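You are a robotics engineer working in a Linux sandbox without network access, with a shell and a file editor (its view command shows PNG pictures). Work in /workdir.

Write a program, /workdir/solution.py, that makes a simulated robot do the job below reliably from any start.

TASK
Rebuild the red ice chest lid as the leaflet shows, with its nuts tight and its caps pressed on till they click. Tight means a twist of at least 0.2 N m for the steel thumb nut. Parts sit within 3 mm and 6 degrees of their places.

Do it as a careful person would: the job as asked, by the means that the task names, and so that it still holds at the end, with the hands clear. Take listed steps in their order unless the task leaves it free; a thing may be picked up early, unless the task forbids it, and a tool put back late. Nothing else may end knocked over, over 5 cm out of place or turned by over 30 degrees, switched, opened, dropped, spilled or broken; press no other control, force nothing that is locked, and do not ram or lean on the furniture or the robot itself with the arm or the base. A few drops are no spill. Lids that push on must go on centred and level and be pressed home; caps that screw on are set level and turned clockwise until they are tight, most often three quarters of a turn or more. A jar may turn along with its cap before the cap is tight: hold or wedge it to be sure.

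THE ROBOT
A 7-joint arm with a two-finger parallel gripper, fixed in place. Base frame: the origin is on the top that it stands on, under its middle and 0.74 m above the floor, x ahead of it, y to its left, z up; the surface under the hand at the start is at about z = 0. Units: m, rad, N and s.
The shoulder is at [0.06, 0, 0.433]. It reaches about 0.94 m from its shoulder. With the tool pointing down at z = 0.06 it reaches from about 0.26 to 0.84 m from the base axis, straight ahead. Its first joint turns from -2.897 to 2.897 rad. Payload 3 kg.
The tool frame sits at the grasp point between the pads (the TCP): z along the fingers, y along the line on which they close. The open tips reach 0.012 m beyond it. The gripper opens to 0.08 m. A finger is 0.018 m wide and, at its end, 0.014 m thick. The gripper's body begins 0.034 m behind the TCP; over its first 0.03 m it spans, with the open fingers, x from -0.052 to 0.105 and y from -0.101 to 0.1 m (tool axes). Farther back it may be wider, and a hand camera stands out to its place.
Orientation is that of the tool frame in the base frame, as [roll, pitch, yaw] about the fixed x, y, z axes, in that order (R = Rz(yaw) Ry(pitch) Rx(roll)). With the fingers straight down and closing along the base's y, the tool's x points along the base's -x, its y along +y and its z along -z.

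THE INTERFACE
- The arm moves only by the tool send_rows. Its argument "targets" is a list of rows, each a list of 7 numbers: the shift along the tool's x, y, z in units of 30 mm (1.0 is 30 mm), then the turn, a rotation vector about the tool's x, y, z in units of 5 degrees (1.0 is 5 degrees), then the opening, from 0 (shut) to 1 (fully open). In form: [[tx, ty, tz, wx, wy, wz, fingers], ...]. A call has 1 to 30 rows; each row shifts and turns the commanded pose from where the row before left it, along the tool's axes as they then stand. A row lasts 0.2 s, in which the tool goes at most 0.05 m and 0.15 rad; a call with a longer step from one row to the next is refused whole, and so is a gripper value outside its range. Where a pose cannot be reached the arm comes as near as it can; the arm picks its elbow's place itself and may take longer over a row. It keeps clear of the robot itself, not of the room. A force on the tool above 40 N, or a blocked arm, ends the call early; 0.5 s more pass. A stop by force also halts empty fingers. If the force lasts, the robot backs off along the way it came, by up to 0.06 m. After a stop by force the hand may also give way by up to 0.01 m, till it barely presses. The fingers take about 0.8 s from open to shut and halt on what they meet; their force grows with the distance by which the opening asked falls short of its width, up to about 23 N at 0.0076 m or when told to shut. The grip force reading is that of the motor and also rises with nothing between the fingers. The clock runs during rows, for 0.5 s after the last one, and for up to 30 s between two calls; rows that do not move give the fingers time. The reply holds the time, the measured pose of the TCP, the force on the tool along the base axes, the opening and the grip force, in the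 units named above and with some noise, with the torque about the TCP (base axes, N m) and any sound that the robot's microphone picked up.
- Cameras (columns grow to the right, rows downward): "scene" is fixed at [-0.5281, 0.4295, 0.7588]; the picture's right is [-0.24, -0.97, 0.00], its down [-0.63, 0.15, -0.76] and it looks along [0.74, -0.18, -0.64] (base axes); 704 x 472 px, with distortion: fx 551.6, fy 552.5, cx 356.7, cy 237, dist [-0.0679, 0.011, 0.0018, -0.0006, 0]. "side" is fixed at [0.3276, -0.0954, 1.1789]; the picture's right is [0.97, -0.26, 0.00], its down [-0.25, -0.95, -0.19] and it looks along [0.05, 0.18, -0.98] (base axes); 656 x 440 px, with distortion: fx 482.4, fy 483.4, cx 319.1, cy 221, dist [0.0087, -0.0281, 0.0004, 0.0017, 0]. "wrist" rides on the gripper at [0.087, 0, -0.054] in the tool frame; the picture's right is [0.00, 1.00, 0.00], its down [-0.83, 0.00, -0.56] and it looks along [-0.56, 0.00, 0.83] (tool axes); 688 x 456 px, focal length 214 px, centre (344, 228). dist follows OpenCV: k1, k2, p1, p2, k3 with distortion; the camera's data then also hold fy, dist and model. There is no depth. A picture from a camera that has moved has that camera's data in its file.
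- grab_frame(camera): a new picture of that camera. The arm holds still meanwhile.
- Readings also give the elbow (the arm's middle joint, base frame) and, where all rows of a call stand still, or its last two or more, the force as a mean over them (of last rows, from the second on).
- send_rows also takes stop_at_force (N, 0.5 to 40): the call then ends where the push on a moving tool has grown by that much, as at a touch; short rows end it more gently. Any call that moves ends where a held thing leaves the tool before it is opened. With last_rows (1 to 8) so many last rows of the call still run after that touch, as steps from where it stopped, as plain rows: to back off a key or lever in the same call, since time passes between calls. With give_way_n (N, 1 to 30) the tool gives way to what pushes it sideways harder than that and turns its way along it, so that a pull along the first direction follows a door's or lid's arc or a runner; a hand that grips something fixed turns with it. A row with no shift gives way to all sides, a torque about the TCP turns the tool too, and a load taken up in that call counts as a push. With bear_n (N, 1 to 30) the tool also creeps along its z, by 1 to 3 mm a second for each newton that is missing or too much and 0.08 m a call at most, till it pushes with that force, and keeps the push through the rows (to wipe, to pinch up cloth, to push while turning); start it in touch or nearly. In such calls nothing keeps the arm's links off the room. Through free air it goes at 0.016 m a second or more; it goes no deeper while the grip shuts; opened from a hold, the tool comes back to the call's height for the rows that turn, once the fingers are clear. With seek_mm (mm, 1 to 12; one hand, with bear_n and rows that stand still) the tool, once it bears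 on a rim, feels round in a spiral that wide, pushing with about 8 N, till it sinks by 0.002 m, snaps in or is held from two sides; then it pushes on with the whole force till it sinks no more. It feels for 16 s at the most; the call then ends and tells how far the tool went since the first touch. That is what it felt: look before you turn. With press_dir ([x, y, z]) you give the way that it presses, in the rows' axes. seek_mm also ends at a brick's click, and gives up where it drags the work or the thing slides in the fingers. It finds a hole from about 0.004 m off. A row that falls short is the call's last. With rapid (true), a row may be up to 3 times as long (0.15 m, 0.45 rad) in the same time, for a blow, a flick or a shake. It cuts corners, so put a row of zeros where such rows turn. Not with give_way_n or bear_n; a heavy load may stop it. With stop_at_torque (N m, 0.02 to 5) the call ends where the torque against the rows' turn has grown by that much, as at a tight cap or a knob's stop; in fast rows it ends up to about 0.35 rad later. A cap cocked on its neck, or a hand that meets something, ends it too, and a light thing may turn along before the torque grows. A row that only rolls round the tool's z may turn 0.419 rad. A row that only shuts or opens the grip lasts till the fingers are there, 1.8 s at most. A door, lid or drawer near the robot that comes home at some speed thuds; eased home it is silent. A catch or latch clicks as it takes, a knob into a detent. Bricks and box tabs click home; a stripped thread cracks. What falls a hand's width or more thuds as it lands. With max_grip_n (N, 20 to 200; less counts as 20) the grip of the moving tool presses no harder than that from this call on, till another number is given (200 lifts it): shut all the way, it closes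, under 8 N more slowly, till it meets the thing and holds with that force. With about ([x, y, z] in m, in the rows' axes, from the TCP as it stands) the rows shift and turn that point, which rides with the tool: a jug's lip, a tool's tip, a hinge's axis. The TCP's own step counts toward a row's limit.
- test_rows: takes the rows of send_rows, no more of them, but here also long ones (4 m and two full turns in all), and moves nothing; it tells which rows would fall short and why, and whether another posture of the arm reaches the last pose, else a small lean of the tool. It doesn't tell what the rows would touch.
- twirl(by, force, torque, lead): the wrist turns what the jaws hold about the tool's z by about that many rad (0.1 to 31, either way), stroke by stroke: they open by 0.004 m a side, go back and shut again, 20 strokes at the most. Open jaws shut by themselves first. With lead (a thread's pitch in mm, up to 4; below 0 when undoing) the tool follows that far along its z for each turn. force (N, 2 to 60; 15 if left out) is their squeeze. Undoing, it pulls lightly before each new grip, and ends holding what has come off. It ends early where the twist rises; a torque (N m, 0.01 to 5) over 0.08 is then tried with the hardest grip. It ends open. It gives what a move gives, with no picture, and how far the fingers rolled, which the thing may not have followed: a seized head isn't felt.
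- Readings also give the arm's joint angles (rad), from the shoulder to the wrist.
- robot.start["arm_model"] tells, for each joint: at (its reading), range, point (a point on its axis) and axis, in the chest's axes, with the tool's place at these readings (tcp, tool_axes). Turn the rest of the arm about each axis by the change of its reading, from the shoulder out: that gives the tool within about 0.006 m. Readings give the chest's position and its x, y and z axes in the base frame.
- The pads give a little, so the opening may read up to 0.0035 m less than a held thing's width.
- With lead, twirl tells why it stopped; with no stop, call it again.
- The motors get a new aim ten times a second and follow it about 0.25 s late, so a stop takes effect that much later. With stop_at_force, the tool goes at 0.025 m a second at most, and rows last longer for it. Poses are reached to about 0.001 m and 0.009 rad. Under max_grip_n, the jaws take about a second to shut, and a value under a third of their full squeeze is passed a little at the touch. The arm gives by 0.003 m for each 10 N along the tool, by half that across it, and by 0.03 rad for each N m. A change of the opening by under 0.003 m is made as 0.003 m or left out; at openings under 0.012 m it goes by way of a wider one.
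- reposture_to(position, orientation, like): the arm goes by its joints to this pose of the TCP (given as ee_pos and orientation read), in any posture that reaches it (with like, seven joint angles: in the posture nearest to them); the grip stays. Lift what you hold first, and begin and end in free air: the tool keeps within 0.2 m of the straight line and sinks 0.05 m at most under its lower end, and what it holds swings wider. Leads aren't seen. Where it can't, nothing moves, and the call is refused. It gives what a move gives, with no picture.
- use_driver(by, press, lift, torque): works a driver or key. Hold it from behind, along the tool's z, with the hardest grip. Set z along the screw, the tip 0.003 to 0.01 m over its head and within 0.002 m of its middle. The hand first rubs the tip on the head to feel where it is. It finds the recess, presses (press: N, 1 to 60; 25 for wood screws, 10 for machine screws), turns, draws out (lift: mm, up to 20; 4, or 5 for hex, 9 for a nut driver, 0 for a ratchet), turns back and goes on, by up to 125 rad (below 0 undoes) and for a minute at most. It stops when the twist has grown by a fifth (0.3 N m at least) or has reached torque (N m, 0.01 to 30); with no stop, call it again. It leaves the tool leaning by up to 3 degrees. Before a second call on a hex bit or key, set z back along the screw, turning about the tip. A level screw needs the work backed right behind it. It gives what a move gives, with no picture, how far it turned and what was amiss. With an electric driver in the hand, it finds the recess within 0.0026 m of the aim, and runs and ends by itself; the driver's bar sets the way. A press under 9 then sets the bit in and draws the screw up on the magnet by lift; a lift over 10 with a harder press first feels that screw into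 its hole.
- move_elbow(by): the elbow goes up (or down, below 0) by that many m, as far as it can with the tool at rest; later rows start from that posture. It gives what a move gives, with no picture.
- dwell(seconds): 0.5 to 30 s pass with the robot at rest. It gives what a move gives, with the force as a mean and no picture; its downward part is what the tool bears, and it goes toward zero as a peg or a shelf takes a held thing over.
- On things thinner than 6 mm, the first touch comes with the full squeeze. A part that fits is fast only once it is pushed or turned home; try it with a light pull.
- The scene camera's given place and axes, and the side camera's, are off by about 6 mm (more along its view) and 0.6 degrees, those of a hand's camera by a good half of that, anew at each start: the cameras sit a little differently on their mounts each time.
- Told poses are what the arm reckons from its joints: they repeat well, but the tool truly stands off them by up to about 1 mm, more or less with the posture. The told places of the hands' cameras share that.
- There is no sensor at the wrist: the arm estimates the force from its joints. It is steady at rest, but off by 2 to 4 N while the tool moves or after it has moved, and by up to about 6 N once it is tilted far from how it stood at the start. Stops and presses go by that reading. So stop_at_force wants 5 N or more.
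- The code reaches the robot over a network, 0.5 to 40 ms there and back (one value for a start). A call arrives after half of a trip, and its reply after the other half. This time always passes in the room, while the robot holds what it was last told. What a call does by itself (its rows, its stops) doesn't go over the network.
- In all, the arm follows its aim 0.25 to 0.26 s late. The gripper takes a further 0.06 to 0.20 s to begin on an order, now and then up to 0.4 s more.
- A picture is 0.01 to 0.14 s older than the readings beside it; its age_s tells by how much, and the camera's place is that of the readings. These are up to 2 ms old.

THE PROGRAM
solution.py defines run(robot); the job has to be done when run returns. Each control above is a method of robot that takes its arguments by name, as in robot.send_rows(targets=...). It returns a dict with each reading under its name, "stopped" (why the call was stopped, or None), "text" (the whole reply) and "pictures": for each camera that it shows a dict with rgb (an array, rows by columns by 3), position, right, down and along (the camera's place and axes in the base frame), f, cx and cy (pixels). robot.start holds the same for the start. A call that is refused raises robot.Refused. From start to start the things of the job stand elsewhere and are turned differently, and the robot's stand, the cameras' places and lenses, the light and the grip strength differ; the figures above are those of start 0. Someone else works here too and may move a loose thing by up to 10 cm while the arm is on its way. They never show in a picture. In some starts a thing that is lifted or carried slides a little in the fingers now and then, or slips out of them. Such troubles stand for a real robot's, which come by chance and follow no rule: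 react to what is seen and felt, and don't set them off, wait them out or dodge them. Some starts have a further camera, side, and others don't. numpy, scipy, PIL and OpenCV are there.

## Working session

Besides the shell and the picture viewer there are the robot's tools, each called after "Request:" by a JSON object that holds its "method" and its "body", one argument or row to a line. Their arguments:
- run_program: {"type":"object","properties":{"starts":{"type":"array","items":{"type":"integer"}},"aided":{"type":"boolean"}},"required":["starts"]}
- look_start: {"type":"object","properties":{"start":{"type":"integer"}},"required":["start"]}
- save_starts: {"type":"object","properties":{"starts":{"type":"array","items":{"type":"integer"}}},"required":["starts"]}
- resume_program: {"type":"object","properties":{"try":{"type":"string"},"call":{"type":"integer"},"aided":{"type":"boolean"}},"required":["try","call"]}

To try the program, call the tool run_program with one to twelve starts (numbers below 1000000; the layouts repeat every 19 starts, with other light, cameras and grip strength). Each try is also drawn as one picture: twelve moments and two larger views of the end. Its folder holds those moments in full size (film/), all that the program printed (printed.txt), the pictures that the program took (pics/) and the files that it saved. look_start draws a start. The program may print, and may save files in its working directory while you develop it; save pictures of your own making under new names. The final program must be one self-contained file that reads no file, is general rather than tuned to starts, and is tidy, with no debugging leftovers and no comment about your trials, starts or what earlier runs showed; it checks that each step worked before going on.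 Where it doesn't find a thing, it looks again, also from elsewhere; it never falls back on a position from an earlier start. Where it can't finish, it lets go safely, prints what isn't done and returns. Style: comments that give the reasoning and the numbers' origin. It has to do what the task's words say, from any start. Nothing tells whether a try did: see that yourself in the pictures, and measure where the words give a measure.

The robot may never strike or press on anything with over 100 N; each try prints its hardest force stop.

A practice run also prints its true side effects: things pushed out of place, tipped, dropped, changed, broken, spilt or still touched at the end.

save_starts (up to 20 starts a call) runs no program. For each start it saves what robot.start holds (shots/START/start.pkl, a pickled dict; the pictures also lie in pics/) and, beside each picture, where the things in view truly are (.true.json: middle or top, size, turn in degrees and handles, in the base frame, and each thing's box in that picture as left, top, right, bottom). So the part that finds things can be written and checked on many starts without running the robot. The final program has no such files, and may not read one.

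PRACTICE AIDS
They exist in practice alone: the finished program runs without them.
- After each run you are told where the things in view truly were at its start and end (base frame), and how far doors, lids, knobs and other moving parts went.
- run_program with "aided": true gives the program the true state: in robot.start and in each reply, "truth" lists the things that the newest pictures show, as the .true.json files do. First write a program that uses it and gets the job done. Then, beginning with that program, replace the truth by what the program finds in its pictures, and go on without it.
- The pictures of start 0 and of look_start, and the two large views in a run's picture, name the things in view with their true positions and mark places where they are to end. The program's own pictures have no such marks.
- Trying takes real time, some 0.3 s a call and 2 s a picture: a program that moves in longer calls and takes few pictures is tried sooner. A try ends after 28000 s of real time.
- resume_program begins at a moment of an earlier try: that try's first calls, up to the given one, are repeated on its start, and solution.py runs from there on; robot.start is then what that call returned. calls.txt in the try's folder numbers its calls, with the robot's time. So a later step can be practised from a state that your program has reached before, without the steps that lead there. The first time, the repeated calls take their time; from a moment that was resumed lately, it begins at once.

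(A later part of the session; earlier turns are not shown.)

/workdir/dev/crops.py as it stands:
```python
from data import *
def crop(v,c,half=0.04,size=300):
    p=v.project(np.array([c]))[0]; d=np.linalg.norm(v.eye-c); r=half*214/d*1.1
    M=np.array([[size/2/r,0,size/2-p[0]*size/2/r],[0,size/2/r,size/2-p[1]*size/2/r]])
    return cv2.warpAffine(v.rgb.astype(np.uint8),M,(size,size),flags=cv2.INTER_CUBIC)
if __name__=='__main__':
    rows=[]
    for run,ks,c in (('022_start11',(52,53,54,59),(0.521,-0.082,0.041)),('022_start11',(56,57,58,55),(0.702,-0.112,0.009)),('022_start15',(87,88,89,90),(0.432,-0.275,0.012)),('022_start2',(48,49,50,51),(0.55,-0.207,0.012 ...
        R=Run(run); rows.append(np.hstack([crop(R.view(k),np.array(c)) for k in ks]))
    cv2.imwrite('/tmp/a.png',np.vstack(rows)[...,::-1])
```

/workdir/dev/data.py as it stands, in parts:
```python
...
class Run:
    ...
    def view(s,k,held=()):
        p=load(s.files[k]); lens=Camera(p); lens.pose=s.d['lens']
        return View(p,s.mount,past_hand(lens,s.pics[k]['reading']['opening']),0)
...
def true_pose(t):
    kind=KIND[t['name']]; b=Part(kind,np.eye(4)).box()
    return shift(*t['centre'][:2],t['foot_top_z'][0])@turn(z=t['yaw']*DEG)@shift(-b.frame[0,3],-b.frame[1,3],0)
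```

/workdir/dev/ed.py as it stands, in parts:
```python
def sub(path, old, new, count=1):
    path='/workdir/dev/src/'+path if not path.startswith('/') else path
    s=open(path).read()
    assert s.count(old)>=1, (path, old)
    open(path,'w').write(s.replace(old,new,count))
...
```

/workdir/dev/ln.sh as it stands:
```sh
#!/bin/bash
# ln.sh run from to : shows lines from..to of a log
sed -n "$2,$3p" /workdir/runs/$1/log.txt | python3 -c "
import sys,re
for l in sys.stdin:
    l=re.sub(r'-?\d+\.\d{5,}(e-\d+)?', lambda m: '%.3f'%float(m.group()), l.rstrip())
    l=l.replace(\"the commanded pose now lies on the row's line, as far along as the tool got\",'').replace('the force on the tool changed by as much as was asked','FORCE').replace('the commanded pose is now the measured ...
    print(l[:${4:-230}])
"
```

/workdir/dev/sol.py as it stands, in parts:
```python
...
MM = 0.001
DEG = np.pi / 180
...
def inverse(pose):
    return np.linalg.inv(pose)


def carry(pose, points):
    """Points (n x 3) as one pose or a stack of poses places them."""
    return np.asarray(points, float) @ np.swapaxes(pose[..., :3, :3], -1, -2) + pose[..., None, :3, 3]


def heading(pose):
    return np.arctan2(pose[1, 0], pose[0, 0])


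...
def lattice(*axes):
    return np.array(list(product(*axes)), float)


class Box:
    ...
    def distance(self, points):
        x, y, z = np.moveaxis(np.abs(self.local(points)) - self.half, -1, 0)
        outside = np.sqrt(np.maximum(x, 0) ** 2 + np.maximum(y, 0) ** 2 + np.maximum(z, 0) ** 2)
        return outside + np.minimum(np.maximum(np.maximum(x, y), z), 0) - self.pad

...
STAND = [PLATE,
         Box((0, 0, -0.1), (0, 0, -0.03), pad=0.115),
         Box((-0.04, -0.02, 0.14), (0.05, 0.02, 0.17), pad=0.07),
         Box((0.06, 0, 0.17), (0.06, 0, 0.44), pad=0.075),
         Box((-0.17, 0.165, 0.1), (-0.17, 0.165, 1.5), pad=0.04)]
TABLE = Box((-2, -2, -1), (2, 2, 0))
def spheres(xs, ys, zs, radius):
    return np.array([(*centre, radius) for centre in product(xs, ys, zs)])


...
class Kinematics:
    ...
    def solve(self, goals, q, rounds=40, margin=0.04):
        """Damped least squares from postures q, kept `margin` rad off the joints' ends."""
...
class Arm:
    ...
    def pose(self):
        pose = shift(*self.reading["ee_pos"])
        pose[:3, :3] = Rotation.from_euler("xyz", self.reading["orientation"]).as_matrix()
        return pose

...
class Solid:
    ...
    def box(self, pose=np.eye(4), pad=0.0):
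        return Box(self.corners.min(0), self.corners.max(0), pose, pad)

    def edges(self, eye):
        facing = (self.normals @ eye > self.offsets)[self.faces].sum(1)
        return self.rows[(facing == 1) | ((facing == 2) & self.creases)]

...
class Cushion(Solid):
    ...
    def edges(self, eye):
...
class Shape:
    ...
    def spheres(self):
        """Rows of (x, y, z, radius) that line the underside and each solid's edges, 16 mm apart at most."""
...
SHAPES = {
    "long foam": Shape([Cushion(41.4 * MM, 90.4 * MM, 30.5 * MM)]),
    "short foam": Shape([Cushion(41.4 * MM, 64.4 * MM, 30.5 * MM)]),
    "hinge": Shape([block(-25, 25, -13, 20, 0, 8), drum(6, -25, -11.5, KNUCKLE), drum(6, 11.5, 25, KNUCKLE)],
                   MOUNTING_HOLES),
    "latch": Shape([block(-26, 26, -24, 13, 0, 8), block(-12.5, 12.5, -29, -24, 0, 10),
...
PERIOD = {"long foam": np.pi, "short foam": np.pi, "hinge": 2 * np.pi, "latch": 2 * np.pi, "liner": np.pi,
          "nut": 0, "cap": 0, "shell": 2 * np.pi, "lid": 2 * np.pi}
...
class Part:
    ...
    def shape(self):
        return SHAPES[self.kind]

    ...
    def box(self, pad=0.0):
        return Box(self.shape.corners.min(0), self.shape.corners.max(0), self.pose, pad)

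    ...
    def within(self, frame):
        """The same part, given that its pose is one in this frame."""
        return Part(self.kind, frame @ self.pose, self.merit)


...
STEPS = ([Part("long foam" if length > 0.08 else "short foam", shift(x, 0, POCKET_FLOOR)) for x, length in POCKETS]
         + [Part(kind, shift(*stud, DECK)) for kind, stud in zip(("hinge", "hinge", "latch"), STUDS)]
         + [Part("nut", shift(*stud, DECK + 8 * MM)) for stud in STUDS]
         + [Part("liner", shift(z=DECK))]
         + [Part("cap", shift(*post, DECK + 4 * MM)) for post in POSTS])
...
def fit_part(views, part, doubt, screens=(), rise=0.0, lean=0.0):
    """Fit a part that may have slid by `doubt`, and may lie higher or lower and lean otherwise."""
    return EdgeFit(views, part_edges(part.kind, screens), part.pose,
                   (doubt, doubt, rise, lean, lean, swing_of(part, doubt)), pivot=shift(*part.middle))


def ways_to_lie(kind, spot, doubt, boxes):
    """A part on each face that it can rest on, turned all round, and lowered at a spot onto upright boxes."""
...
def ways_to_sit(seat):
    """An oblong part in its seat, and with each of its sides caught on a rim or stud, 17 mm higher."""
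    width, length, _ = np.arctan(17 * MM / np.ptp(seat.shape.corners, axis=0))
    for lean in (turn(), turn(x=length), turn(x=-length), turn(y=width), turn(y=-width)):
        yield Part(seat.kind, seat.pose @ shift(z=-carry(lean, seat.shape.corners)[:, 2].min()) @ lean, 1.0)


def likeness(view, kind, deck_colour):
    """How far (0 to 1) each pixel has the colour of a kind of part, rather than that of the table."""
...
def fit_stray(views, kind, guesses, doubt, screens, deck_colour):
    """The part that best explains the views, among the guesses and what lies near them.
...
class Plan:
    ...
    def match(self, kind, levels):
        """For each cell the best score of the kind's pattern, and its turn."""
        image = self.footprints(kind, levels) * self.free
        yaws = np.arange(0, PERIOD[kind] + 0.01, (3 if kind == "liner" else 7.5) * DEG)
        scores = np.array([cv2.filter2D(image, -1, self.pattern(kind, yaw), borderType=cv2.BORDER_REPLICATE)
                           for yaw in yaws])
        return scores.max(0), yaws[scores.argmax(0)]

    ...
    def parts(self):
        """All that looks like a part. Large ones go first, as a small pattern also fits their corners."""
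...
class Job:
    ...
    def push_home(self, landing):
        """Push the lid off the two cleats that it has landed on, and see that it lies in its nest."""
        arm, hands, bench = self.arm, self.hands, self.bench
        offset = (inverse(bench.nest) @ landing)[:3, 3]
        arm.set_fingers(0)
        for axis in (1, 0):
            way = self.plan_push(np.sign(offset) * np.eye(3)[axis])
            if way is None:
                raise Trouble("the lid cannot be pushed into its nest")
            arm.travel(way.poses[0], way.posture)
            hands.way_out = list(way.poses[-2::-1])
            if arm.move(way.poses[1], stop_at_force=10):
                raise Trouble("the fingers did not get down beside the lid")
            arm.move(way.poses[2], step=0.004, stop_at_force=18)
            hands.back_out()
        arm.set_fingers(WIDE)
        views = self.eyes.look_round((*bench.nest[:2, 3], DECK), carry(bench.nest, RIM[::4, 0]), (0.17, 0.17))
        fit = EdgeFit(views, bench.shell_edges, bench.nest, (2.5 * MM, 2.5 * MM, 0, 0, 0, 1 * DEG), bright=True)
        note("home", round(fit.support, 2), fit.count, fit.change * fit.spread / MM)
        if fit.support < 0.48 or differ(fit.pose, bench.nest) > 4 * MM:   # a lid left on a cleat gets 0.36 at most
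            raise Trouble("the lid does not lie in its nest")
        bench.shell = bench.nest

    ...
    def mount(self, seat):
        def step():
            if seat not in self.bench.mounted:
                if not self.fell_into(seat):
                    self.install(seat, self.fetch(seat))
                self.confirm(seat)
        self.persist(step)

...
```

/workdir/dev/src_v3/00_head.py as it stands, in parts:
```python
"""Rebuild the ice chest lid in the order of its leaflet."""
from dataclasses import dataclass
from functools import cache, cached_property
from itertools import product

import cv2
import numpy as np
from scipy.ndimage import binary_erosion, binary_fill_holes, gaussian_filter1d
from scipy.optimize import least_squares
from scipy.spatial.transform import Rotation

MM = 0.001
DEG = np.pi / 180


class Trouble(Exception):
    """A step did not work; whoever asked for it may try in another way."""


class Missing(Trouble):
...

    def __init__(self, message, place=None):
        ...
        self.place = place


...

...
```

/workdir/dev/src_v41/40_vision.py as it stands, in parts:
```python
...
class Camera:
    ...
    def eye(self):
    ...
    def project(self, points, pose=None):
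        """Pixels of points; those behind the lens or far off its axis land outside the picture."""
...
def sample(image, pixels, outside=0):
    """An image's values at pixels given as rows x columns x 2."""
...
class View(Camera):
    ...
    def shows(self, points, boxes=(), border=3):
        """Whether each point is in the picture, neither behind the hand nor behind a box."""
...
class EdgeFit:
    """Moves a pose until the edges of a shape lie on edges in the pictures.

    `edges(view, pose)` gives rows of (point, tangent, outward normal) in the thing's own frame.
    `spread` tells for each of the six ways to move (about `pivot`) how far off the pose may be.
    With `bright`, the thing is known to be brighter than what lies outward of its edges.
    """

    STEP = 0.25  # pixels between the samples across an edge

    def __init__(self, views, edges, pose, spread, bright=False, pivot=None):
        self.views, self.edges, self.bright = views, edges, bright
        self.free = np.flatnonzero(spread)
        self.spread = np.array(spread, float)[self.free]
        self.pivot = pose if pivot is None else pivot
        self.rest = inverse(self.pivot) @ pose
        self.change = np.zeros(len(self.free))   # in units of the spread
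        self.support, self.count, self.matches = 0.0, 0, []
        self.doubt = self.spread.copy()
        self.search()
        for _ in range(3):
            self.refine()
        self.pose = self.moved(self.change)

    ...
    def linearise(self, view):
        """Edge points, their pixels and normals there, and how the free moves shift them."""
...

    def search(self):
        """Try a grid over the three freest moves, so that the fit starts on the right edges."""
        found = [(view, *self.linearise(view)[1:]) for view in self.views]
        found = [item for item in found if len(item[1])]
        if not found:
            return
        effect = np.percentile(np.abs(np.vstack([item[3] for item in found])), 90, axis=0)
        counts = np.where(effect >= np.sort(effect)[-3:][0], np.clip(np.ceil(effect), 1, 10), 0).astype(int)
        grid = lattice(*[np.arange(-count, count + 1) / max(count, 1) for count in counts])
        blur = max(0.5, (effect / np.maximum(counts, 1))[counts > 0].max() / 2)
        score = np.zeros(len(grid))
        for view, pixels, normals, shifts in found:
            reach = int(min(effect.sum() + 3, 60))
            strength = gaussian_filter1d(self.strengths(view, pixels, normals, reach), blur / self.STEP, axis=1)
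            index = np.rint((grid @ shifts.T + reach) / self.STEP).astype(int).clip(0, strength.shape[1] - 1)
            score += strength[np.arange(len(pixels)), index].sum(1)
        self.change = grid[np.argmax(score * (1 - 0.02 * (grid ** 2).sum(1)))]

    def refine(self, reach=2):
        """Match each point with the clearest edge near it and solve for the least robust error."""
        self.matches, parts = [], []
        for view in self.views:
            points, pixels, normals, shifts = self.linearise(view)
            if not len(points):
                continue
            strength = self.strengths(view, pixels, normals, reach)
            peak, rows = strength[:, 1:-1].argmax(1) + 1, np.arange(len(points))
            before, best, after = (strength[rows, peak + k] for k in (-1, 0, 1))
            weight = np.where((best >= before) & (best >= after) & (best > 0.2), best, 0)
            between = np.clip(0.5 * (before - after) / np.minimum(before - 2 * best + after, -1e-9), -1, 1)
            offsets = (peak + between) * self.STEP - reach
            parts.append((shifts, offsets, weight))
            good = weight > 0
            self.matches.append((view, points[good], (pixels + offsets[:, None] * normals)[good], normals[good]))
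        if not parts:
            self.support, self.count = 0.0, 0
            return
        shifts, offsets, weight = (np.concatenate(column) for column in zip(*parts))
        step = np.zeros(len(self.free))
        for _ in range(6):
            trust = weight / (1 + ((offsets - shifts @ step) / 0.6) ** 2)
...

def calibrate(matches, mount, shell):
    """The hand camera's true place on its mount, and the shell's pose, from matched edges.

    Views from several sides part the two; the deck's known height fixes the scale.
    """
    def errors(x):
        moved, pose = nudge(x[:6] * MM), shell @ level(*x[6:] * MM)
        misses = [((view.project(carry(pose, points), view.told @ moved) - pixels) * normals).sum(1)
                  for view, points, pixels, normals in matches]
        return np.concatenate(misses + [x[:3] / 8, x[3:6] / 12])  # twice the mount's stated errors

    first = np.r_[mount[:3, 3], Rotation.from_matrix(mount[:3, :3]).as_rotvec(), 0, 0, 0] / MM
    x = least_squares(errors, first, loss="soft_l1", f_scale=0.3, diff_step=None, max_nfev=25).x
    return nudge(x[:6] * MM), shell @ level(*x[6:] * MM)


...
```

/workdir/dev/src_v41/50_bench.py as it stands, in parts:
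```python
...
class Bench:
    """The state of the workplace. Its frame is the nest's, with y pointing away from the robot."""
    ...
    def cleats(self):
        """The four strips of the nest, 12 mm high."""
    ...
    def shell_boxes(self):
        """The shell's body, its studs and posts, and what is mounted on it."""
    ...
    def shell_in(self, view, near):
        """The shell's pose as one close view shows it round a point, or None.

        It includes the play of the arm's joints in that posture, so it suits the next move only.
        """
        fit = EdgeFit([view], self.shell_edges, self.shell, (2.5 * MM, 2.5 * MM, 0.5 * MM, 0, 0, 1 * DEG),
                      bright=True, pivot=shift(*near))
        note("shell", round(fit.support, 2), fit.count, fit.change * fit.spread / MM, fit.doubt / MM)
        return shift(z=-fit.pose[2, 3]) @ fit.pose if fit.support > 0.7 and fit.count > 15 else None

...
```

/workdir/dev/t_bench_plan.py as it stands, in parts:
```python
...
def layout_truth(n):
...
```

View /workdir/dev/plan.png

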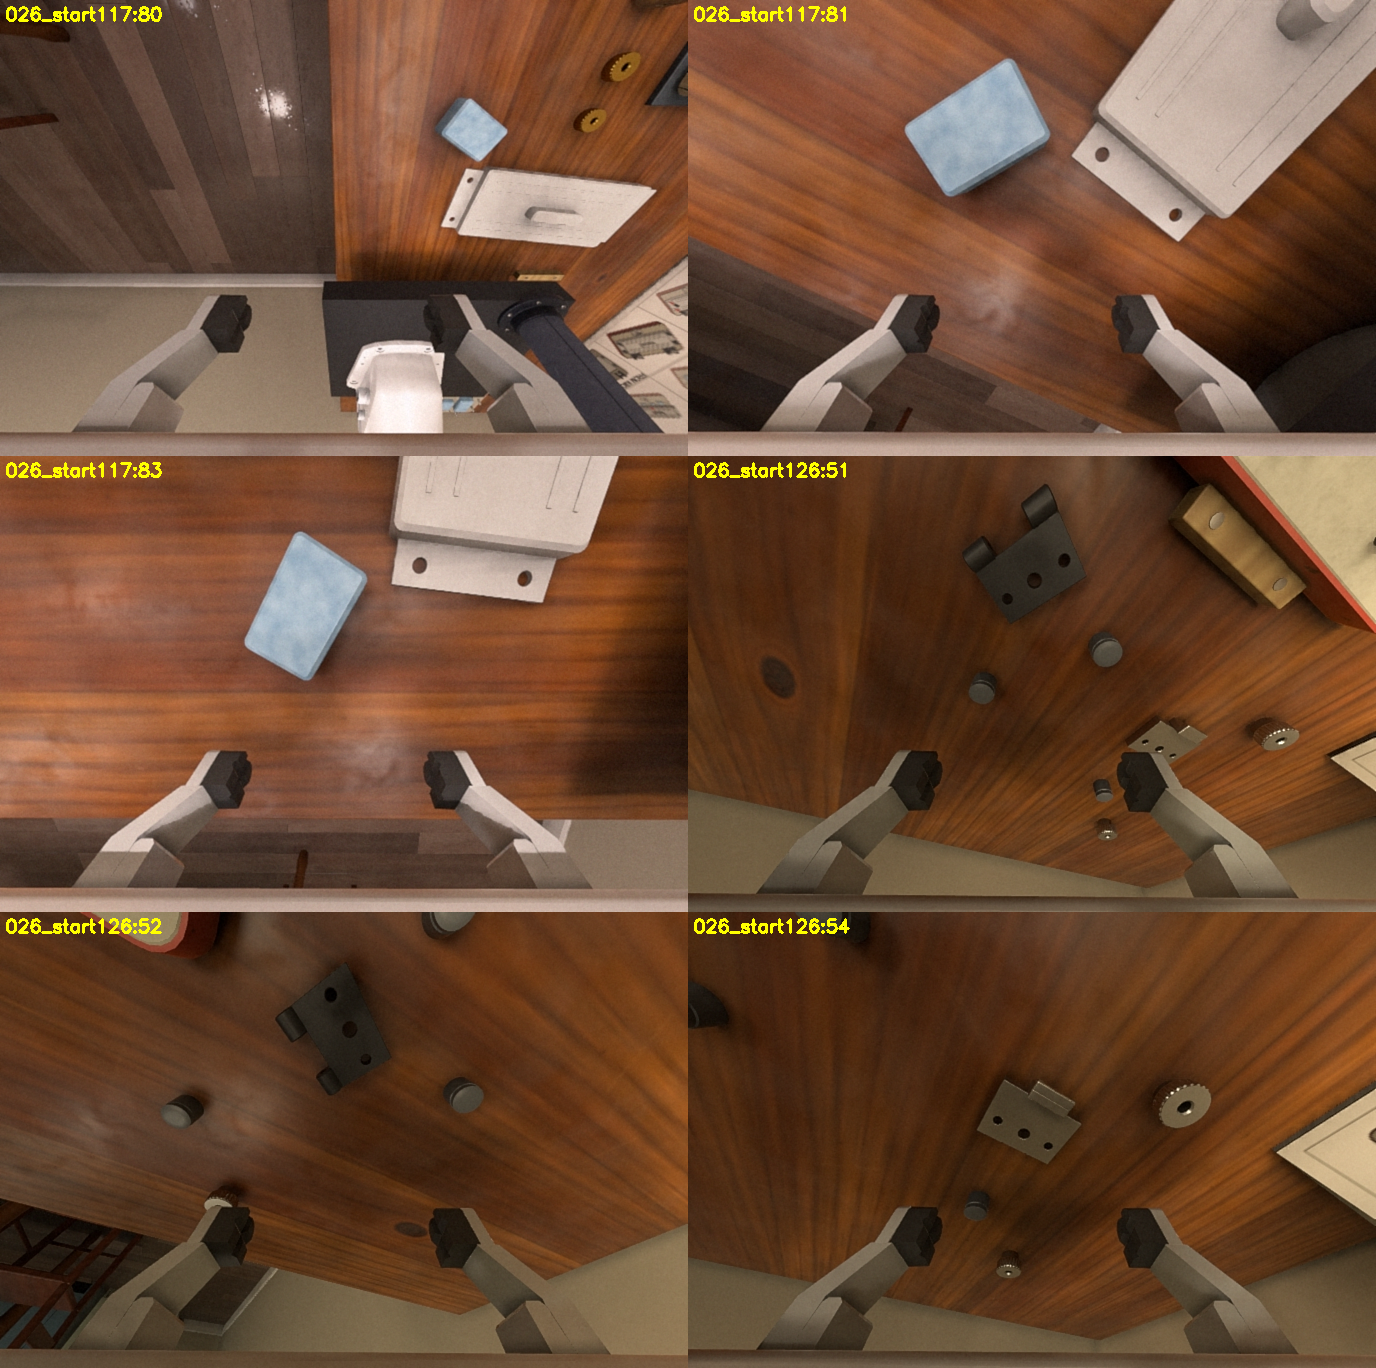

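```bash
cd /workdir; grep -n "# study\|# follow" runs/026_start126/log.txt | head -8;  bash dev/ln.sh 026_start126 1 22 170; cd dev; sed -n 1,30p t_stray.py | cut -c1-200; cat > t_x.py <<'EOF'
from data import *
from t_bench_plan import layout_truth
for name in ['026_start126','025_start107','024_start88']:
    R=Run(name); print(name,R.mount[:3,3]*1e3,Rotation.from_matrix(R.mount[:3,:3]).as_rotvec()*1e3,R.deck,R.d['end']['nest'][:2,3]*1e3)
R=Run('026_start126'); t=[t for t in layout_truth(12) if t['name']=='hinge leaf' and t['centre'][0]<0.5][0]
p=Part('hinge',true_pose(t))
for ks in ([51],[52],[51,52]):
    f=fit_part([R.view(k) for k in ks],p,8*MM); print(ks,round(f.support,2),f.count,(f.pose-p.pose)[:2,3]*1e3,heading(inverse(p.pose)@f.pose)/DEG)
t=[t for t in layout_truth(12) if t['name']=='latch catch'][0]; p=Part('latch',true_pose(t))
for ks in ([53],[54],[53,54]):
    f=fit_part([R.view(k) for k in ks],p,8*MM); print(ks,round(f.support,2),f.count,(f.pose-p.pose)[:2,3]*1e3,heading(inverse(p.pose)@f.pose)/DEG)
print([(k,np.round(q[:2,3],3),round(heading(q)/DEG),m) for k,q,m in R.d['end']['loose'] if k in('latch','hinge')])
EOF
OMP_NUM_THREADS=1 python3 t_x.py
```

```text
3:# study 0.98 265
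6:# study 0.97 259
9:# study 0.97 199
13:# study 0.97 225
17:# study 0.97 232
42:# follow 0.8 454 [-0.51 -1.14] 0.11403330301561265
121:# follow 0.61 317 [0.08 0.27] -0.0235377244812004
153:# follow 0.63 308 [ 0.34 -0.3 ] -0.012249000454116093
1 t4 repo [0.209,0.366,0.201] -> [0.2091,0.3667,0.2013] F [0.7,-0.5,-1.4] T [-0.1,0.16,0.07] op 0.08 0.1 q [1.24,0.16,-0.02,2.51,-0.16,0.8,-0.22]
2 grab_frame pic 0
# study 0.98 265
3 t8 repo [0.21,0.254,0.12] -> [0.21,0.2541,0.1198] F [-0.7,0.2,-0.9] T [0.02,-0.02,0.03] op 0.08 0.0 q [1.36,0.3,-0.04,2.84,1.26,0.02,1.64]
4 grab_frame pic 1
# study 0.97 259
5 t10 repo [0.248,0.259,0.093] -> [0.2476,0.2593,0.0936] F [-0.2,0.7,-0.8] T [0.07,-0.1,0.05] op 0.08 0.0 q [0.43,0.41,0.41,2.74,0.33,0.28,0.49]
6 grab_frame pic 2
# study 0.97 199
7 t15 repo [0.173,0.261,0.143] -> [0.1726,0.2611,0.1434] F [-2.0,1.3,-1.0] T [-0.26,-0.04,-0.08] op 0.08 0.0 q [1.11,0.13,-0.02,2.88,-1.67,0.31,-0.4]
8 t16 repo [0.173,0.261,0.113] -> [0.1726,0.2611,0.1131] F [0.3,2.3,-2.1] T [-0.37,0.09,-0.1] op 0.08 0.0 q [1.1,0.27,0,2.8,-1.86,0.33,-0.19]
9 grab_frame pic 3
# study 0.97 225
10 t20 repo [0.229,0.294,0.123] -> [0.2298,0.2939,0.1231] F [-0.1,0,0.1] T [0.07,-0.08,0.08] op 0.08 0.1 q [1.04,0.31,0,2.65,-0.01,0.54,0.01]
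11 t20 repo [0.229,0.294,0.093] -> [0.2288,0.293,0.0933] F [-0.2,1.4,-1.2] T [-0.09,-0.04,0.25] op 0.08 0.0 q [1.04,0.41,0,2.62,-0.01,0.46,0.01]
12 grab_frame pic 4
# study 0.97 232
13 t22 repo [0.461,0.457,0.183] -> [0.4619,0.457,0.183] F [-2.1,1.2,-0.7] T [-0.18,-0.13,0.07] op 0.08 0.1 q [0.86,0.55,-0.01,1.99,0.01,0.61,0.32]
14 grab_frame pic 5
15 t25 repo [0.397,0.476,0.183] -> [0.3975,0.4755,0.1825] F [-2.0,0.8,0.6] T [-0.08,-0.16,0.04] op 0.08 0.1 q [0.91,0.49,0.04,2.09,-0.03,0.56,-1.12]
16 grab_frame pic 6
# leaflet [ -6. 239.]
from data import *
from crops import crop
import sol
def draw(v,part,c,half=0.04,size=300):
    im=crop(v,c,half,size); p=v.project(np.array([c]))[0]; r=half*214/np.linalg.norm(v.eye-c)*1.1
    rows=part_edges(part.kind)(v,part.pose)
    for q in (v.project(carry(part.pose,rows[:,0]))-p)*size/2/r+size/2: cv2.circle(im,tuple(q.round().astype(int).tolist()),1,(0,255,0),-1)
    return im
if __name__=='__main__':
  rows=[]
  for run,ks,c in (('022_start11',(52,53,54),(0.521,-0.082,0.041)),('022_start11',(56,57,58),(0.702,-0.112,0.009)),('022_start2',(48,49,49),(0.55,-0.207,0.012)),('022_start15',(89,90,90),(0.432,-0.275
    R=Run(run); views=[R.view(k) for k in ks]; b=Bench(); b.frame=b.nest=b.shell=R.pics[ks[0]]['shell']; b.mounted=STEPS[:7]
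    t0=time.time(); c=np.array(c); spot=c+(0.004,-0.003,0)
    g=list(ways_to_lie('nut',spot,0.01,[TABLE]+b.cleats()+b.shell_boxes()))
    p=fit_stray(views,g,0.01,b.shell_boxes())
    print(len(g),round(p.merit,2),(p.middle-c)/MM,np.degrees(np.arccos(p.pose[2,2])).round(),round(time.time()-t0,1))
    rows.append(np.hstack([draw(v,p,c) for v in views]))
  cv2.imwrite('/tmp/a.png',np.vstack(rows)[...,::-1])
026_start126 [1.79 0.55 8.59] [-6.94 -3.76 -0.12] [138.56 121.25  88.94] [208.72 260.55]
025_start107 [2.44 3.56 0.44] [2.19 3.16 1.86] [122.19 111.84  90.66] [209.8  259.76]
024_start88 [-2.27  0.61  6.86] [ 2.97  6.19 -2.8 ] [168.   151.21 122.97] [210.31 260.79]
[51] 0.76 136 [-2.06  1.98] -0.29165235734683986
[52] 0.83 139 [-1.2   1.05] -0.193982827625445
[51, 52] 0.52 182 [-2.04  1.81] -0.2934719974092116
[53] 0.72 116 [-0.77  1.23] -0.27509129965495177
[54] 0.74 154 [-1.39  1.1 ] -0.42593484144277177
[53, 54] 0.66 245 [-1.04  1.18] -0.44622303457590345
[('latch', array([0.49, 0.34]), -91, 1.0), ('latch', array([0.43, 0.18]), -28, 1.0), ('hinge', array([0.03, 0.18]), 180, 1.0)]
```

```bash
cd /workdir/dev; python3 - <<'EOF'
from ed import *
sub('40_vision.py','''    With `bright`, the thing is known to be brighter than what lies outward of its edges.
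    """

    STEP = 0.25  # pixels between the samples across an edge
''','''    With `bright`, the thing is known to be brighter than what lies outward of its edges.
    The tool stands up to 1 mm off its told pose, so each of several views may slip a little.
    """

    STEP = 0.25  # pixels between the samples across an edge
    PLAY = 1.0   # pixels by which a view typically slips: 0.7 mm at 0.15 m
''')
sub('40_vision.py','''        self.support, self.count, self.matches = 0.0, 0, []
        self.doubt = self.spread.copy()
''','''        self.play, self.slips = self.PLAY * (len(views) > 1), np.zeros((len(views), 2))   # in units of the play
        self.support, self.count, self.matches = 0.0, 0, []
''')
between('40_vision.py','    def search(self):','def calibrate(','''    def search(self):
        """Try a grid over the three freest moves, then one over each slip, so that the fit starts on the right edges."""
        found = [(k, view, *self.linearise(view)[1:]) for k, view in enumerate(self.views)]
        found = [item for item in found if len(item[2])]
        if not found:
            return
        effect = np.percentile(np.abs(np.vstack([item[4] for item in found])), 90, axis=0)
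        counts = np.where(effect >= np.sort(effect)[-3:][0], np.clip(np.ceil(effect), 1, 10), 0).astype(int)
        grid = lattice(*[np.arange(-count, count + 1) / max(count, 1) for count in counts])
        blur, reach = max(0.5, (effect / np.maximum(counts, 1))[counts > 0].max() / 2), int(min(effect.sum() + 3, 60))
        strengths = {k: gaussian_filter1d(self.strengths(view, pixels, normals, reach), blur / self.STEP, axis=1)
                     for k, view, pixels, normals, _ in found}

        def score(k, offsets):
            index = np.rint((offsets + reach) / self.STEP).astype(int).clip(0, strengths[k].shape[1] - 1)
            return strengths[k][np.arange(offsets.shape[1]), index].sum(1)

        def best(options, scores):
            return options[np.argmax(scores * (1 - 0.02 * (options ** 2).sum(1)))]

        self.change = best(grid, sum(score(k, grid @ shifts.T) for k, *_, shifts in found))
        slips = lattice(*[np.arange(-2, 2.1, 0.5)] * 2)
        for k, *_, normals, shifts in found if self.play else ():
            self.slips[k] = best(slips, score(k, shifts @ self.change + self.play * slips @ normals.T))

    def refine(self, reach=2):
        """Match each point with the clearest edge near it and solve for the least robust error."""
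        self.matches, parts = [], []
        for k, view in enumerate(self.views):
            points, pixels, normals, shifts = self.linearise(view)
            if not len(points):
                continue
            pixels = pixels + self.play * self.slips[k]
            strength = self.strengths(view, pixels, normals, reach)
            peak, rows = strength[:, 1:-1].argmax(1) + 1, np.arange(len(points))
            before, best, after = (strength[rows, peak + side] for side in (-1, 0, 1))
            weight = np.where((best >= before) & (best >= after) & (best > 0.2), best, 0)
            between = np.clip(0.5 * (before - after) / np.minimum(before - 2 * best + after, -1e-9), -1, 1)
            offsets = (peak + between) * self.STEP - reach
            parts.append((np.c_[shifts, np.kron(np.eye(len(self.views))[k], self.play * normals)], offsets, weight))
            good = weight > 0
            self.matches.append((view, points[good], (pixels + offsets[:, None] * normals)[good], normals[good]))
        if not parts:
            self.support, self.count = 0.0, 0
            return
        shifts, offsets, weight = (np.concatenate(column) for column in zip(*parts))
        state = np.append(self.change, self.slips)
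        step = np.zeros(len(state))
        for _ in range(6):
            trust = weight / (1 + ((offsets - shifts @ step) / 0.6) ** 2)
            normal = shifts.T @ (shifts * trust[:, None]) + np.eye(len(step))
            step = np.linalg.solve(normal, shifts.T @ (trust * offsets) - state)
        self.change, slips = np.split(state + step, [len(self.free)])
        self.slips = slips.reshape(-1, 2)
        self.count = int(((weight > 0) & (np.abs(offsets - shifts @ step) < 0.8)).sum())
        self.support = self.count / len(offsets)


''')
sub('50_bench.py',', fit.change * fit.spread / MM, fit.doubt / MM)',', fit.change * fit.spread / MM)')
EOF
grep -n "fit.doubt\|\.doubt\b" src/*.py; cd /workdir; bash dev/build.sh dev/tail_log.py dev/tail_run.py; cd dev; cat > t_study.py <<'EOF'
"""Re-run recorded studies, with and without slips."""
from data import *
import re,sol
for name in sys.argv[1:]:
    R=Run(name); lines=open(R.dir+'/log.txt').read().split('\n'); ks=[]; step=-1; s=R.d['end']; n=0
    for i,line in enumerate(lines):
        if 'grab_frame pic' in line: ks.append(int(line.split()[-1]))
        if line.startswith('# ====='): step+=1
        m=re.match(r'# studied (.*) \[(.*)\] (\S+) tilt (\S+)',line)
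        if not m or n>=5: continue
        n+=1; kind,c=m[1],np.array(m[2].split(),float)*MM
        b=Bench(); b.frame,b.nest=s['frame'],s['nest']; b.shell=R.pics[ks[-1]]['shell']; b.mounted=STEPS[:max(step,0)]
        views=[R.view(k) for k in ks[-3:]]; out=[]; size=SHAPES[kind].radius
        for play in (0,1.0):
            EdgeFit.PLAY=play; doubt,boxes=max(10*MM,size/4),b.shell_boxes(); spot=c+(0.003,-0.002,0)
            g=list(ways_to_lie(kind,spot,doubt,[TABLE]+b.cleats()+boxes))
            for seat in STEPS if PERIOD[kind] else ():
                if seat.kind==kind and seat not in b.mounted and seat.within(b.shell).box().distance(spot)<0.02: g+=ways_to_sit(seat.within(b.shell))
            p=fit_stray(views,kind,g,doubt,boxes,R.deck)
            inner=carry(p.pose,p.shape.middle+0.6*(p.shape.spheres[:,:3]-p.shape.middle))
            col=np.concatenate([sample(likeness(v,kind,R.deck),v.project(inner)[None])[0][v.shows(inner,STAND+boxes)] for v in views]+[[0]]).mean()
            out.append(f"{p.merit:.2f} col {col:.2f} {(p.middle/MM).round().astype(int).tolist()} tilt {np.arccos(p.pose[2,2].clip(-1,1))/DEG:.0f}")
        nxt=next((l for l in lines[i+1:] if l.startswith(('# studied','# inspect','## '))),'')
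        print(name[4:],kind,m[3],'|',' | '.join(out),'|',nxt[2:44],flush=True)
EOF
L=$(cd ../runs; grep -l "# studied" 02[56]_*/log.txt | cut -d/ -f1); (echo $L | tr ' ' '\n' | awk 'NR%2==0' | OMP_NUM_THREADS=1 timeout 540 xargs python3 t_study.py > /tmp/a.txt 2>&1 &  echo $L | tr ' ' '\n' | awk 'NR%2==1' | OMP_NUM_THREADS=1 timeout 540 xargs python3 t_study.py > /tmp/b.txt 2>&1; wait); cat /tmp/a.txt /tmp/b.txt
```

```text
src/40_vision.py:74:        self.told, self.doubt, self.screens = self.pose, doubt, screens
src/50_bench.py:49:        return binary_erosion(wood, iterations=1 + int(view.doubt / self.CELL))
src/60_hands.py:246:                part.doubt()
src/60_hands.py:285:        part.doubt()
src/70_job.py:163:                part.doubt()
start104 long foam 0.95 | 0.95 col 0.99 [598, 326, 15] tilt 1 | 0.96 col 0.99 [598, 326, 15] tilt 0 | inspect [('long foam', 0.97, 93)] [-0.16  
start104 long foam 0.97 | 0.97 col 0.99 [599, 329, 15] tilt 2 | 0.99 col 0.99 [600, 329, 15] tilt 1 | inspect [('long foam', 0.89, 85)] [0.15 0.
start104 latch 0.77 | 0.77 col 0.98 [208, 173, 33] tilt 2 | 0.80 col 0.98 [208, 173, 33] tilt 2 | inspect [('nut', 0.87, 80), ('cap', 0.42, 
start108 long foam 0.62 | 0.62 col 0.99 [294, -216, 15] tilt 1 | 0.86 col 0.99 [293, -216, 15] tilt 1 | inspect [('long foam', 0.97, 93)] [-0.02 -
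start112 nut 0.58 | 0.54 col 0.93 [-11, -403, 8] tilt 6 | 0.72 col 0.90 [-11, -403, 8] tilt 4 | inspect [('nut', 0.83, 78)] [-0.03 -0.51  
start95 latch 0.61 | 0.61 col 0.99 [211, 174, 32] tilt 0 | 0.82 col 0.99 [211, 174, 32] tilt 1 | inspect [('nut', 0.86, 81), ('cap', 0.29, 
start115 long foam 0.95 | 0.95 col 0.99 [450, -56, 15] tilt 1 | 0.96 col 0.99 [450, -56, 15] tilt 1 | inspect [('long foam', 0.89, 85)] [-0.23 -
start122 nut 0.58 | 0.58 col 0.96 [703, -100, 8] tilt 2 | 0.66 col 0.97 [703, -100, 9] tilt 3 | inspect [('nut', 0.51, 47)] [-1.19  0.24  
start122 cap 0.54 | 0.49 col 0.96 [589, -167, 8] tilt 90 | 0.68 col 0.96 [589, -166, 10] tilt 90 | inspect [('cap', 0.63, 33)] [-0.92  0.77  
start122 cap 0.82 | 0.82 col 0.96 [605, -179, 7] tilt 180 | 0.87 col 0.96 [605, -179, 8] tilt 1 | inspect [('cap', 0.9, 47)] [-0.25 -0.51  0
start124 long foam 0.69 | 0.69 col 0.98 [259, -220, 21] tilt 0 | 0.79 col 0.98 [259, -220, 21] tilt 0 | inspect [('short foam', 1.0, 78), ('long f
start129 long foam 0.62 | 0.62 col 0.99 [355, -287, 15] tilt 2 | 0.97 col 0.99 [355, -287, 15] tilt 1 | inspect [('long foam', 1.0, 96)] [ 1.03 -0
start129 short foam 0.7 | 0.70 col 0.99 [589, -387, 15] tilt 2 | 0.95 col 0.99 [589, -387, 15] tilt 0 | inspect [('short foam', 0.9, 70)] [-1.   -
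start129 long foam 0.72 | 0.72 col 0.99 [291, -225, 15] tilt 3 | 0.99 col 0.99 [292, -226, 15] tilt 0 | inspect [('long foam', 0.98, 94)] [ 0.43 -
start100 long foam 1.0 | 1.00 col 0.99 [406, -288, 15] tilt 0 | 1.00 col 0.99 [406, -288, 15] tilt 0 | inspect [('long foam', 1.0, 96)] [-0.52 -0
start107 cap 0.33 | 0.33 col 0.95 [124, 341, 57] tilt 90 | 0.47 col 0.87 [123, 339, 54] tilt 91 | studied cap [300.95 347.57  45.47] 0.27 ti
start107 cap 0.27 | 0.38 col 0.71 [310, 347, 63] tilt 86 | 0.40 col 0.84 [307, 347, 58] tilt 90 | studied cap [127.99 334.45  60.05] 0.36 ti
start107 cap 0.36 | 0.38 col 0.94 [130, 334, 60] tilt 91 | 0.42 col 0.94 [130, 333, 59] tilt 90 | studied cap [178.64 120.85   7.37] 0.86 ti
start107 cap 0.86 | 0.85 col 0.92 [179, 121, 7] tilt 180 | 0.86 col 0.92 [178, 121, 7] tilt 2 |   no cap can be reached; trying again
start107 cap 0.34 | 0.47 col 0.00 [152, 162, 7] tilt 66 | 0.50 col 0.00 [155, 159, 8] tilt 65 | studied cap [157.21 202.56  37.41] 0.45 ti
start111 long foam 0.91 | 0.91 col 0.99 [358, 41, 14] tilt 0 | 1.00 col 0.99 [359, 41, 15] tilt 0 | inspect [('long foam', 0.91, 87)] [0.2  0.
start111 latch 0.69 | 0.69 col 0.99 [210, 171, 26] tilt 178 | 0.79 col 0.99 [210, 171, 32] tilt 0 | inspect [('nut', 0.74, 67), ('cap', 0.25, 
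start113 long foam 0.74 | 0.74 col 0.99 [255, -172, 31] tilt 13 | 0.92 col 0.99 [255, -171, 31] tilt 13 | inspect [('long foam', 1.0, 80)] [0.14 0.6
start113 long foam 0.99 | 0.99 col 0.99 [-7, -289, 15] tilt 0 | 0.99 col 0.99 [-7, -289, 15] tilt 0 | inspect [('long foam', 0.97, 93)] [-0.19 -
start114 short foam 0.84 | 0.84 col 0.99 [528, 393, 15] tilt 1 | 0.91 col 0.99 [528, 393, 15] tilt 1 | inspect [('short foam', 0.94, 73)] [-0.43 
start114 long foam 0.8 | 0.79 col 0.99 [570, 345, 14] tilt 1 | 0.89 col 0.99 [570, 345, 15] tilt 1 | inspect [('long foam', 0.89, 85)] [ 0.02 -
start114 cap 0.53 | 0.53 col 0.96 [479, 424, 9] tilt 86 | 0.57 col 0.96 [479, 424, 8] tilt 93 | inspect [('cap', 0.8, 41)] [-2.22  0.99  0
start114 cap 0.85 | 0.85 col 0.96 [486, 407, 7] tilt 179 | 0.91 col 0.96 [486, 407, 7] tilt 180 | inspect [('cap', 0.77, 40)] [ 0.85 -0.58  
start117 short foam 0.0 | 0.00 col 0.01 [402, 380, 27] tilt 25 | 0.00 col 0.01 [402, 380, 27] tilt 25 | studied short foam [487.55  19.82  25.75] 
start117 short foam 0.02 | 0.04 col 0.10 [476, 18, 20] tilt 89 | 0.06 col 0.10 [477, 17, 19] tilt 88 | studied short foam [403.73 311.33  65.28] 
start117 short foam 0.17 | 0.51 col 0.99 [409, 298, 70] tilt 83 | 0.53 col 0.99 [417, 294, 56] tilt 81 | studied short foam [-383.57   54.71   27.9
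start117 short foam 0.43 | 0.53 col 0.99 [-391, 52, 31] tilt 92 | 0.56 col 0.99 [-393, 50, 21] tilt 83 |   no short foam can be reached; trying aga
start123 long foam 0.8 | 0.80 col 0.99 [599, 323, 14] tilt 1 | 0.93 col 0.99 [599, 323, 15] tilt 1 | inspect [('long foam', 0.95, 91)] [-0.21 -
start123 long foam 0.87 | 0.92 col 0.99 [602, 323, 15] tilt 2 | 1.00 col 0.99 [602, 323, 15] tilt 0 | inspect [('long foam', 1.0, 96)] [ 0.35 -0
start126 hinge 0.48 | 0.53 col 0.63 [64, 227, 37] tilt 84 | 0.60 col 0.54 [64, 226, 34] tilt 84 | studied hinge [ 33.61 170.9   13.49] 0.63 
start126 hinge 0.63 | 0.90 col 0.00 [36, 168, 18] tilt 58 | 0.63 col 0.00 [34, 170, 13] tilt 29 |   no hinge can be reached; trying again
start130 liner 0.72 | 0.72 col 1.00 [190, 264, 49] tilt 2 | 0.76 col 1.00 [190, 264, 48] tilt 2 | inspect [('liner', 0.55, 82)] [ 1.51 -0.74
start130 liner 0.83 | 0.83 col 1.00 [507, 56, 16] tilt 0 | 0.83 col 1.00 [507, 56, 16] tilt 0 | inspect [('liner', 0.74, 109)] [-0.45 -0.3
```

```bash
cd /workdir/dev; wc -l src/*; cat src/00_head.py src/10_geometry.py
```

```text
    40 src/00_head.py
   110 src/10_geometry.py
   408 src/20_robot.py
   238 src/30_shapes.py
   272 src/40_vision.py
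   194 src/45_finding.py
   489 src/50_bench.py
   536 src/60_hands.py
   506 src/70_job.py
    37 src/80_run.py
  2830 total
"""Rebuild the ice chest lid in the order of its leaflet."""
from contextlib import suppress
from dataclasses import dataclass
from functools import cache, cached_property
from itertools import product

import cv2
import numpy as np
from scipy.ndimage import binary_erosion, binary_fill_holes, gaussian_filter1d
from scipy.optimize import least_squares
from scipy.spatial.transform import Rotation

MM = 0.001
DEG = np.pi / 180


class Trouble(Exception):
    """A step did not work; whoever asked for it may try in another way."""


class Missing(Trouble):
    """A part is not at the place (a pose) where it was thought to be."""

    def __init__(self, message, place):
        super().__init__(message)
        self.place = place


class Blocked(Missing):
    """The hand has no way to get at a part."""


def note(*words):  #DEV
    pass  #DEV


def say(*words):
    print(*words)


# ---------------------------------------------------------------------------
# Geometry. Poses are 4 x 4 matrices, in the base frame unless named otherwise.
# ---------------------------------------------------------------------------

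def shift(x=0.0, y=0.0, z=0.0):
    pose = np.eye(4)
    pose[:3, 3] = x, y, z
    return pose


def turn(x=0.0, y=0.0, z=0.0):
    """The turn with this rotation vector."""
    pose = np.eye(4)
    pose[:3, :3] = cv2.Rodrigues(np.array([x, y, z], float))[0]
    return pose


def level(x, y, yaw, z=0.0):
    return shift(x, y, z) @ turn(z=yaw)


def nudge(six):
    """A small change of pose from three shifts and a rotation vector."""
    return shift(*six[:3]) @ turn(*six[3:6])


def inverse(pose):
    return np.linalg.inv(pose)


def carry(pose, points):
    """Points (n x 3) as one pose or a stack of poses places them."""
    return np.asarray(points, float) @ np.swapaxes(pose[..., :3, :3], -1, -2) + pose[..., None, :3, 3]


def heading(pose):
    return np.arctan2(pose[1, 0], pose[0, 0])


def wrap(angle, period=2 * np.pi):
    return (angle + period / 2) % period - period / 2


def apart(a, b):
    """Distance between two poses as seen from above."""
    return np.linalg.norm(a[:2, 3] - b[:2, 3])


def differ(a, b):
    """How far two poses differ; a turn counts by the way that it makes 0.1 m from its axis."""
    change = inverse(a) @ b
    return np.linalg.norm(change[:3, 3]) + 0.1 * Rotation.from_matrix(change[:3, :3]).magnitude()


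def unit(vectors):
    return vectors / (np.linalg.norm(vectors, axis=-1, keepdims=True) + 1e-12)


def lattice(*axes):
    return np.array(list(product(*axes)), float)


class Box:
    """A block from corner `low` to corner `high` in a frame, grown on all sides by `pad`."""

    def __init__(self, low, high, frame=np.eye(4), pad=0.0):
        low, high = np.array(low, float), np.array(high, float)
        self.frame = frame @ shift(*(low + high) / 2)
        self.half, self.pad = (high - low) / 2, pad

    def local(self, points):
        return (points - self.frame[:3, 3]) @ self.frame[:3, :3]

    def corners(self):
        return carry(self.frame, lattice((-1, 1), (-1, 1), (-1, 1)) * (self.half + self.pad))

    def distance(self, points):
        x, y, z = np.moveaxis(np.abs(self.local(points)) - self.half, -1, 0)
        outside = np.sqrt(np.maximum(x, 0) ** 2 + np.maximum(y, 0) ** 2 + np.maximum(z, 0) ** 2)
        return outside + np.minimum(np.maximum(np.maximum(x, y), z), 0) - self.pad

    def hides(self, eye, points):
        """Whether the block lies between the eye and each point."""
        start = self.local(eye)
        way = self.local(points) - start
        way = np.where(np.abs(way) < 1e-9, 1e-9, way)
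        half = self.half + self.pad
        a, b = (-half - start) / way, (half - start) / way
        enter, leave = np.minimum(a, b).max(-1), np.maximum(a, b).min(-1)
        return (enter < leave) & (leave > 0) & (enter < 1)


def clearance(boxes, centres, radii, far=0.025):
    """The least gap, up to `far`, between the boxes and each set of spheres (centres: sets x spheres x 3).

    To save time the spheres are bunched by the dozen, and bunches that lie far off are skipped.
    """
    bunches = np.minimum(np.arange(-(-len(radii) // 12) * 12), len(radii) - 1).reshape(-1, 12)
    centres = centres[..., bunches, :]
    radii, middles = np.broadcast_to(radii[bunches], centres.shape[:-1]), centres.mean(-2)
    spans = (np.linalg.norm(centres - middles[..., None, :], axis=-1) + radii).max(-1)
    gaps = np.full(spans.shape, far)
    if gaps.size:
        heart = middles.reshape(-1, 3).mean(0)
        extent = (np.linalg.norm(middles - heart, axis=-1) + spans).max()
        for box in [box for box in boxes if box.distance(heart) < extent + far]:
            near = box.distance(middles) - spans < gaps
            gaps[near] = np.minimum(gaps[near], (box.distance(centres[near]) - radii[near]).min(-1))
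    return gaps.min(-1)
```

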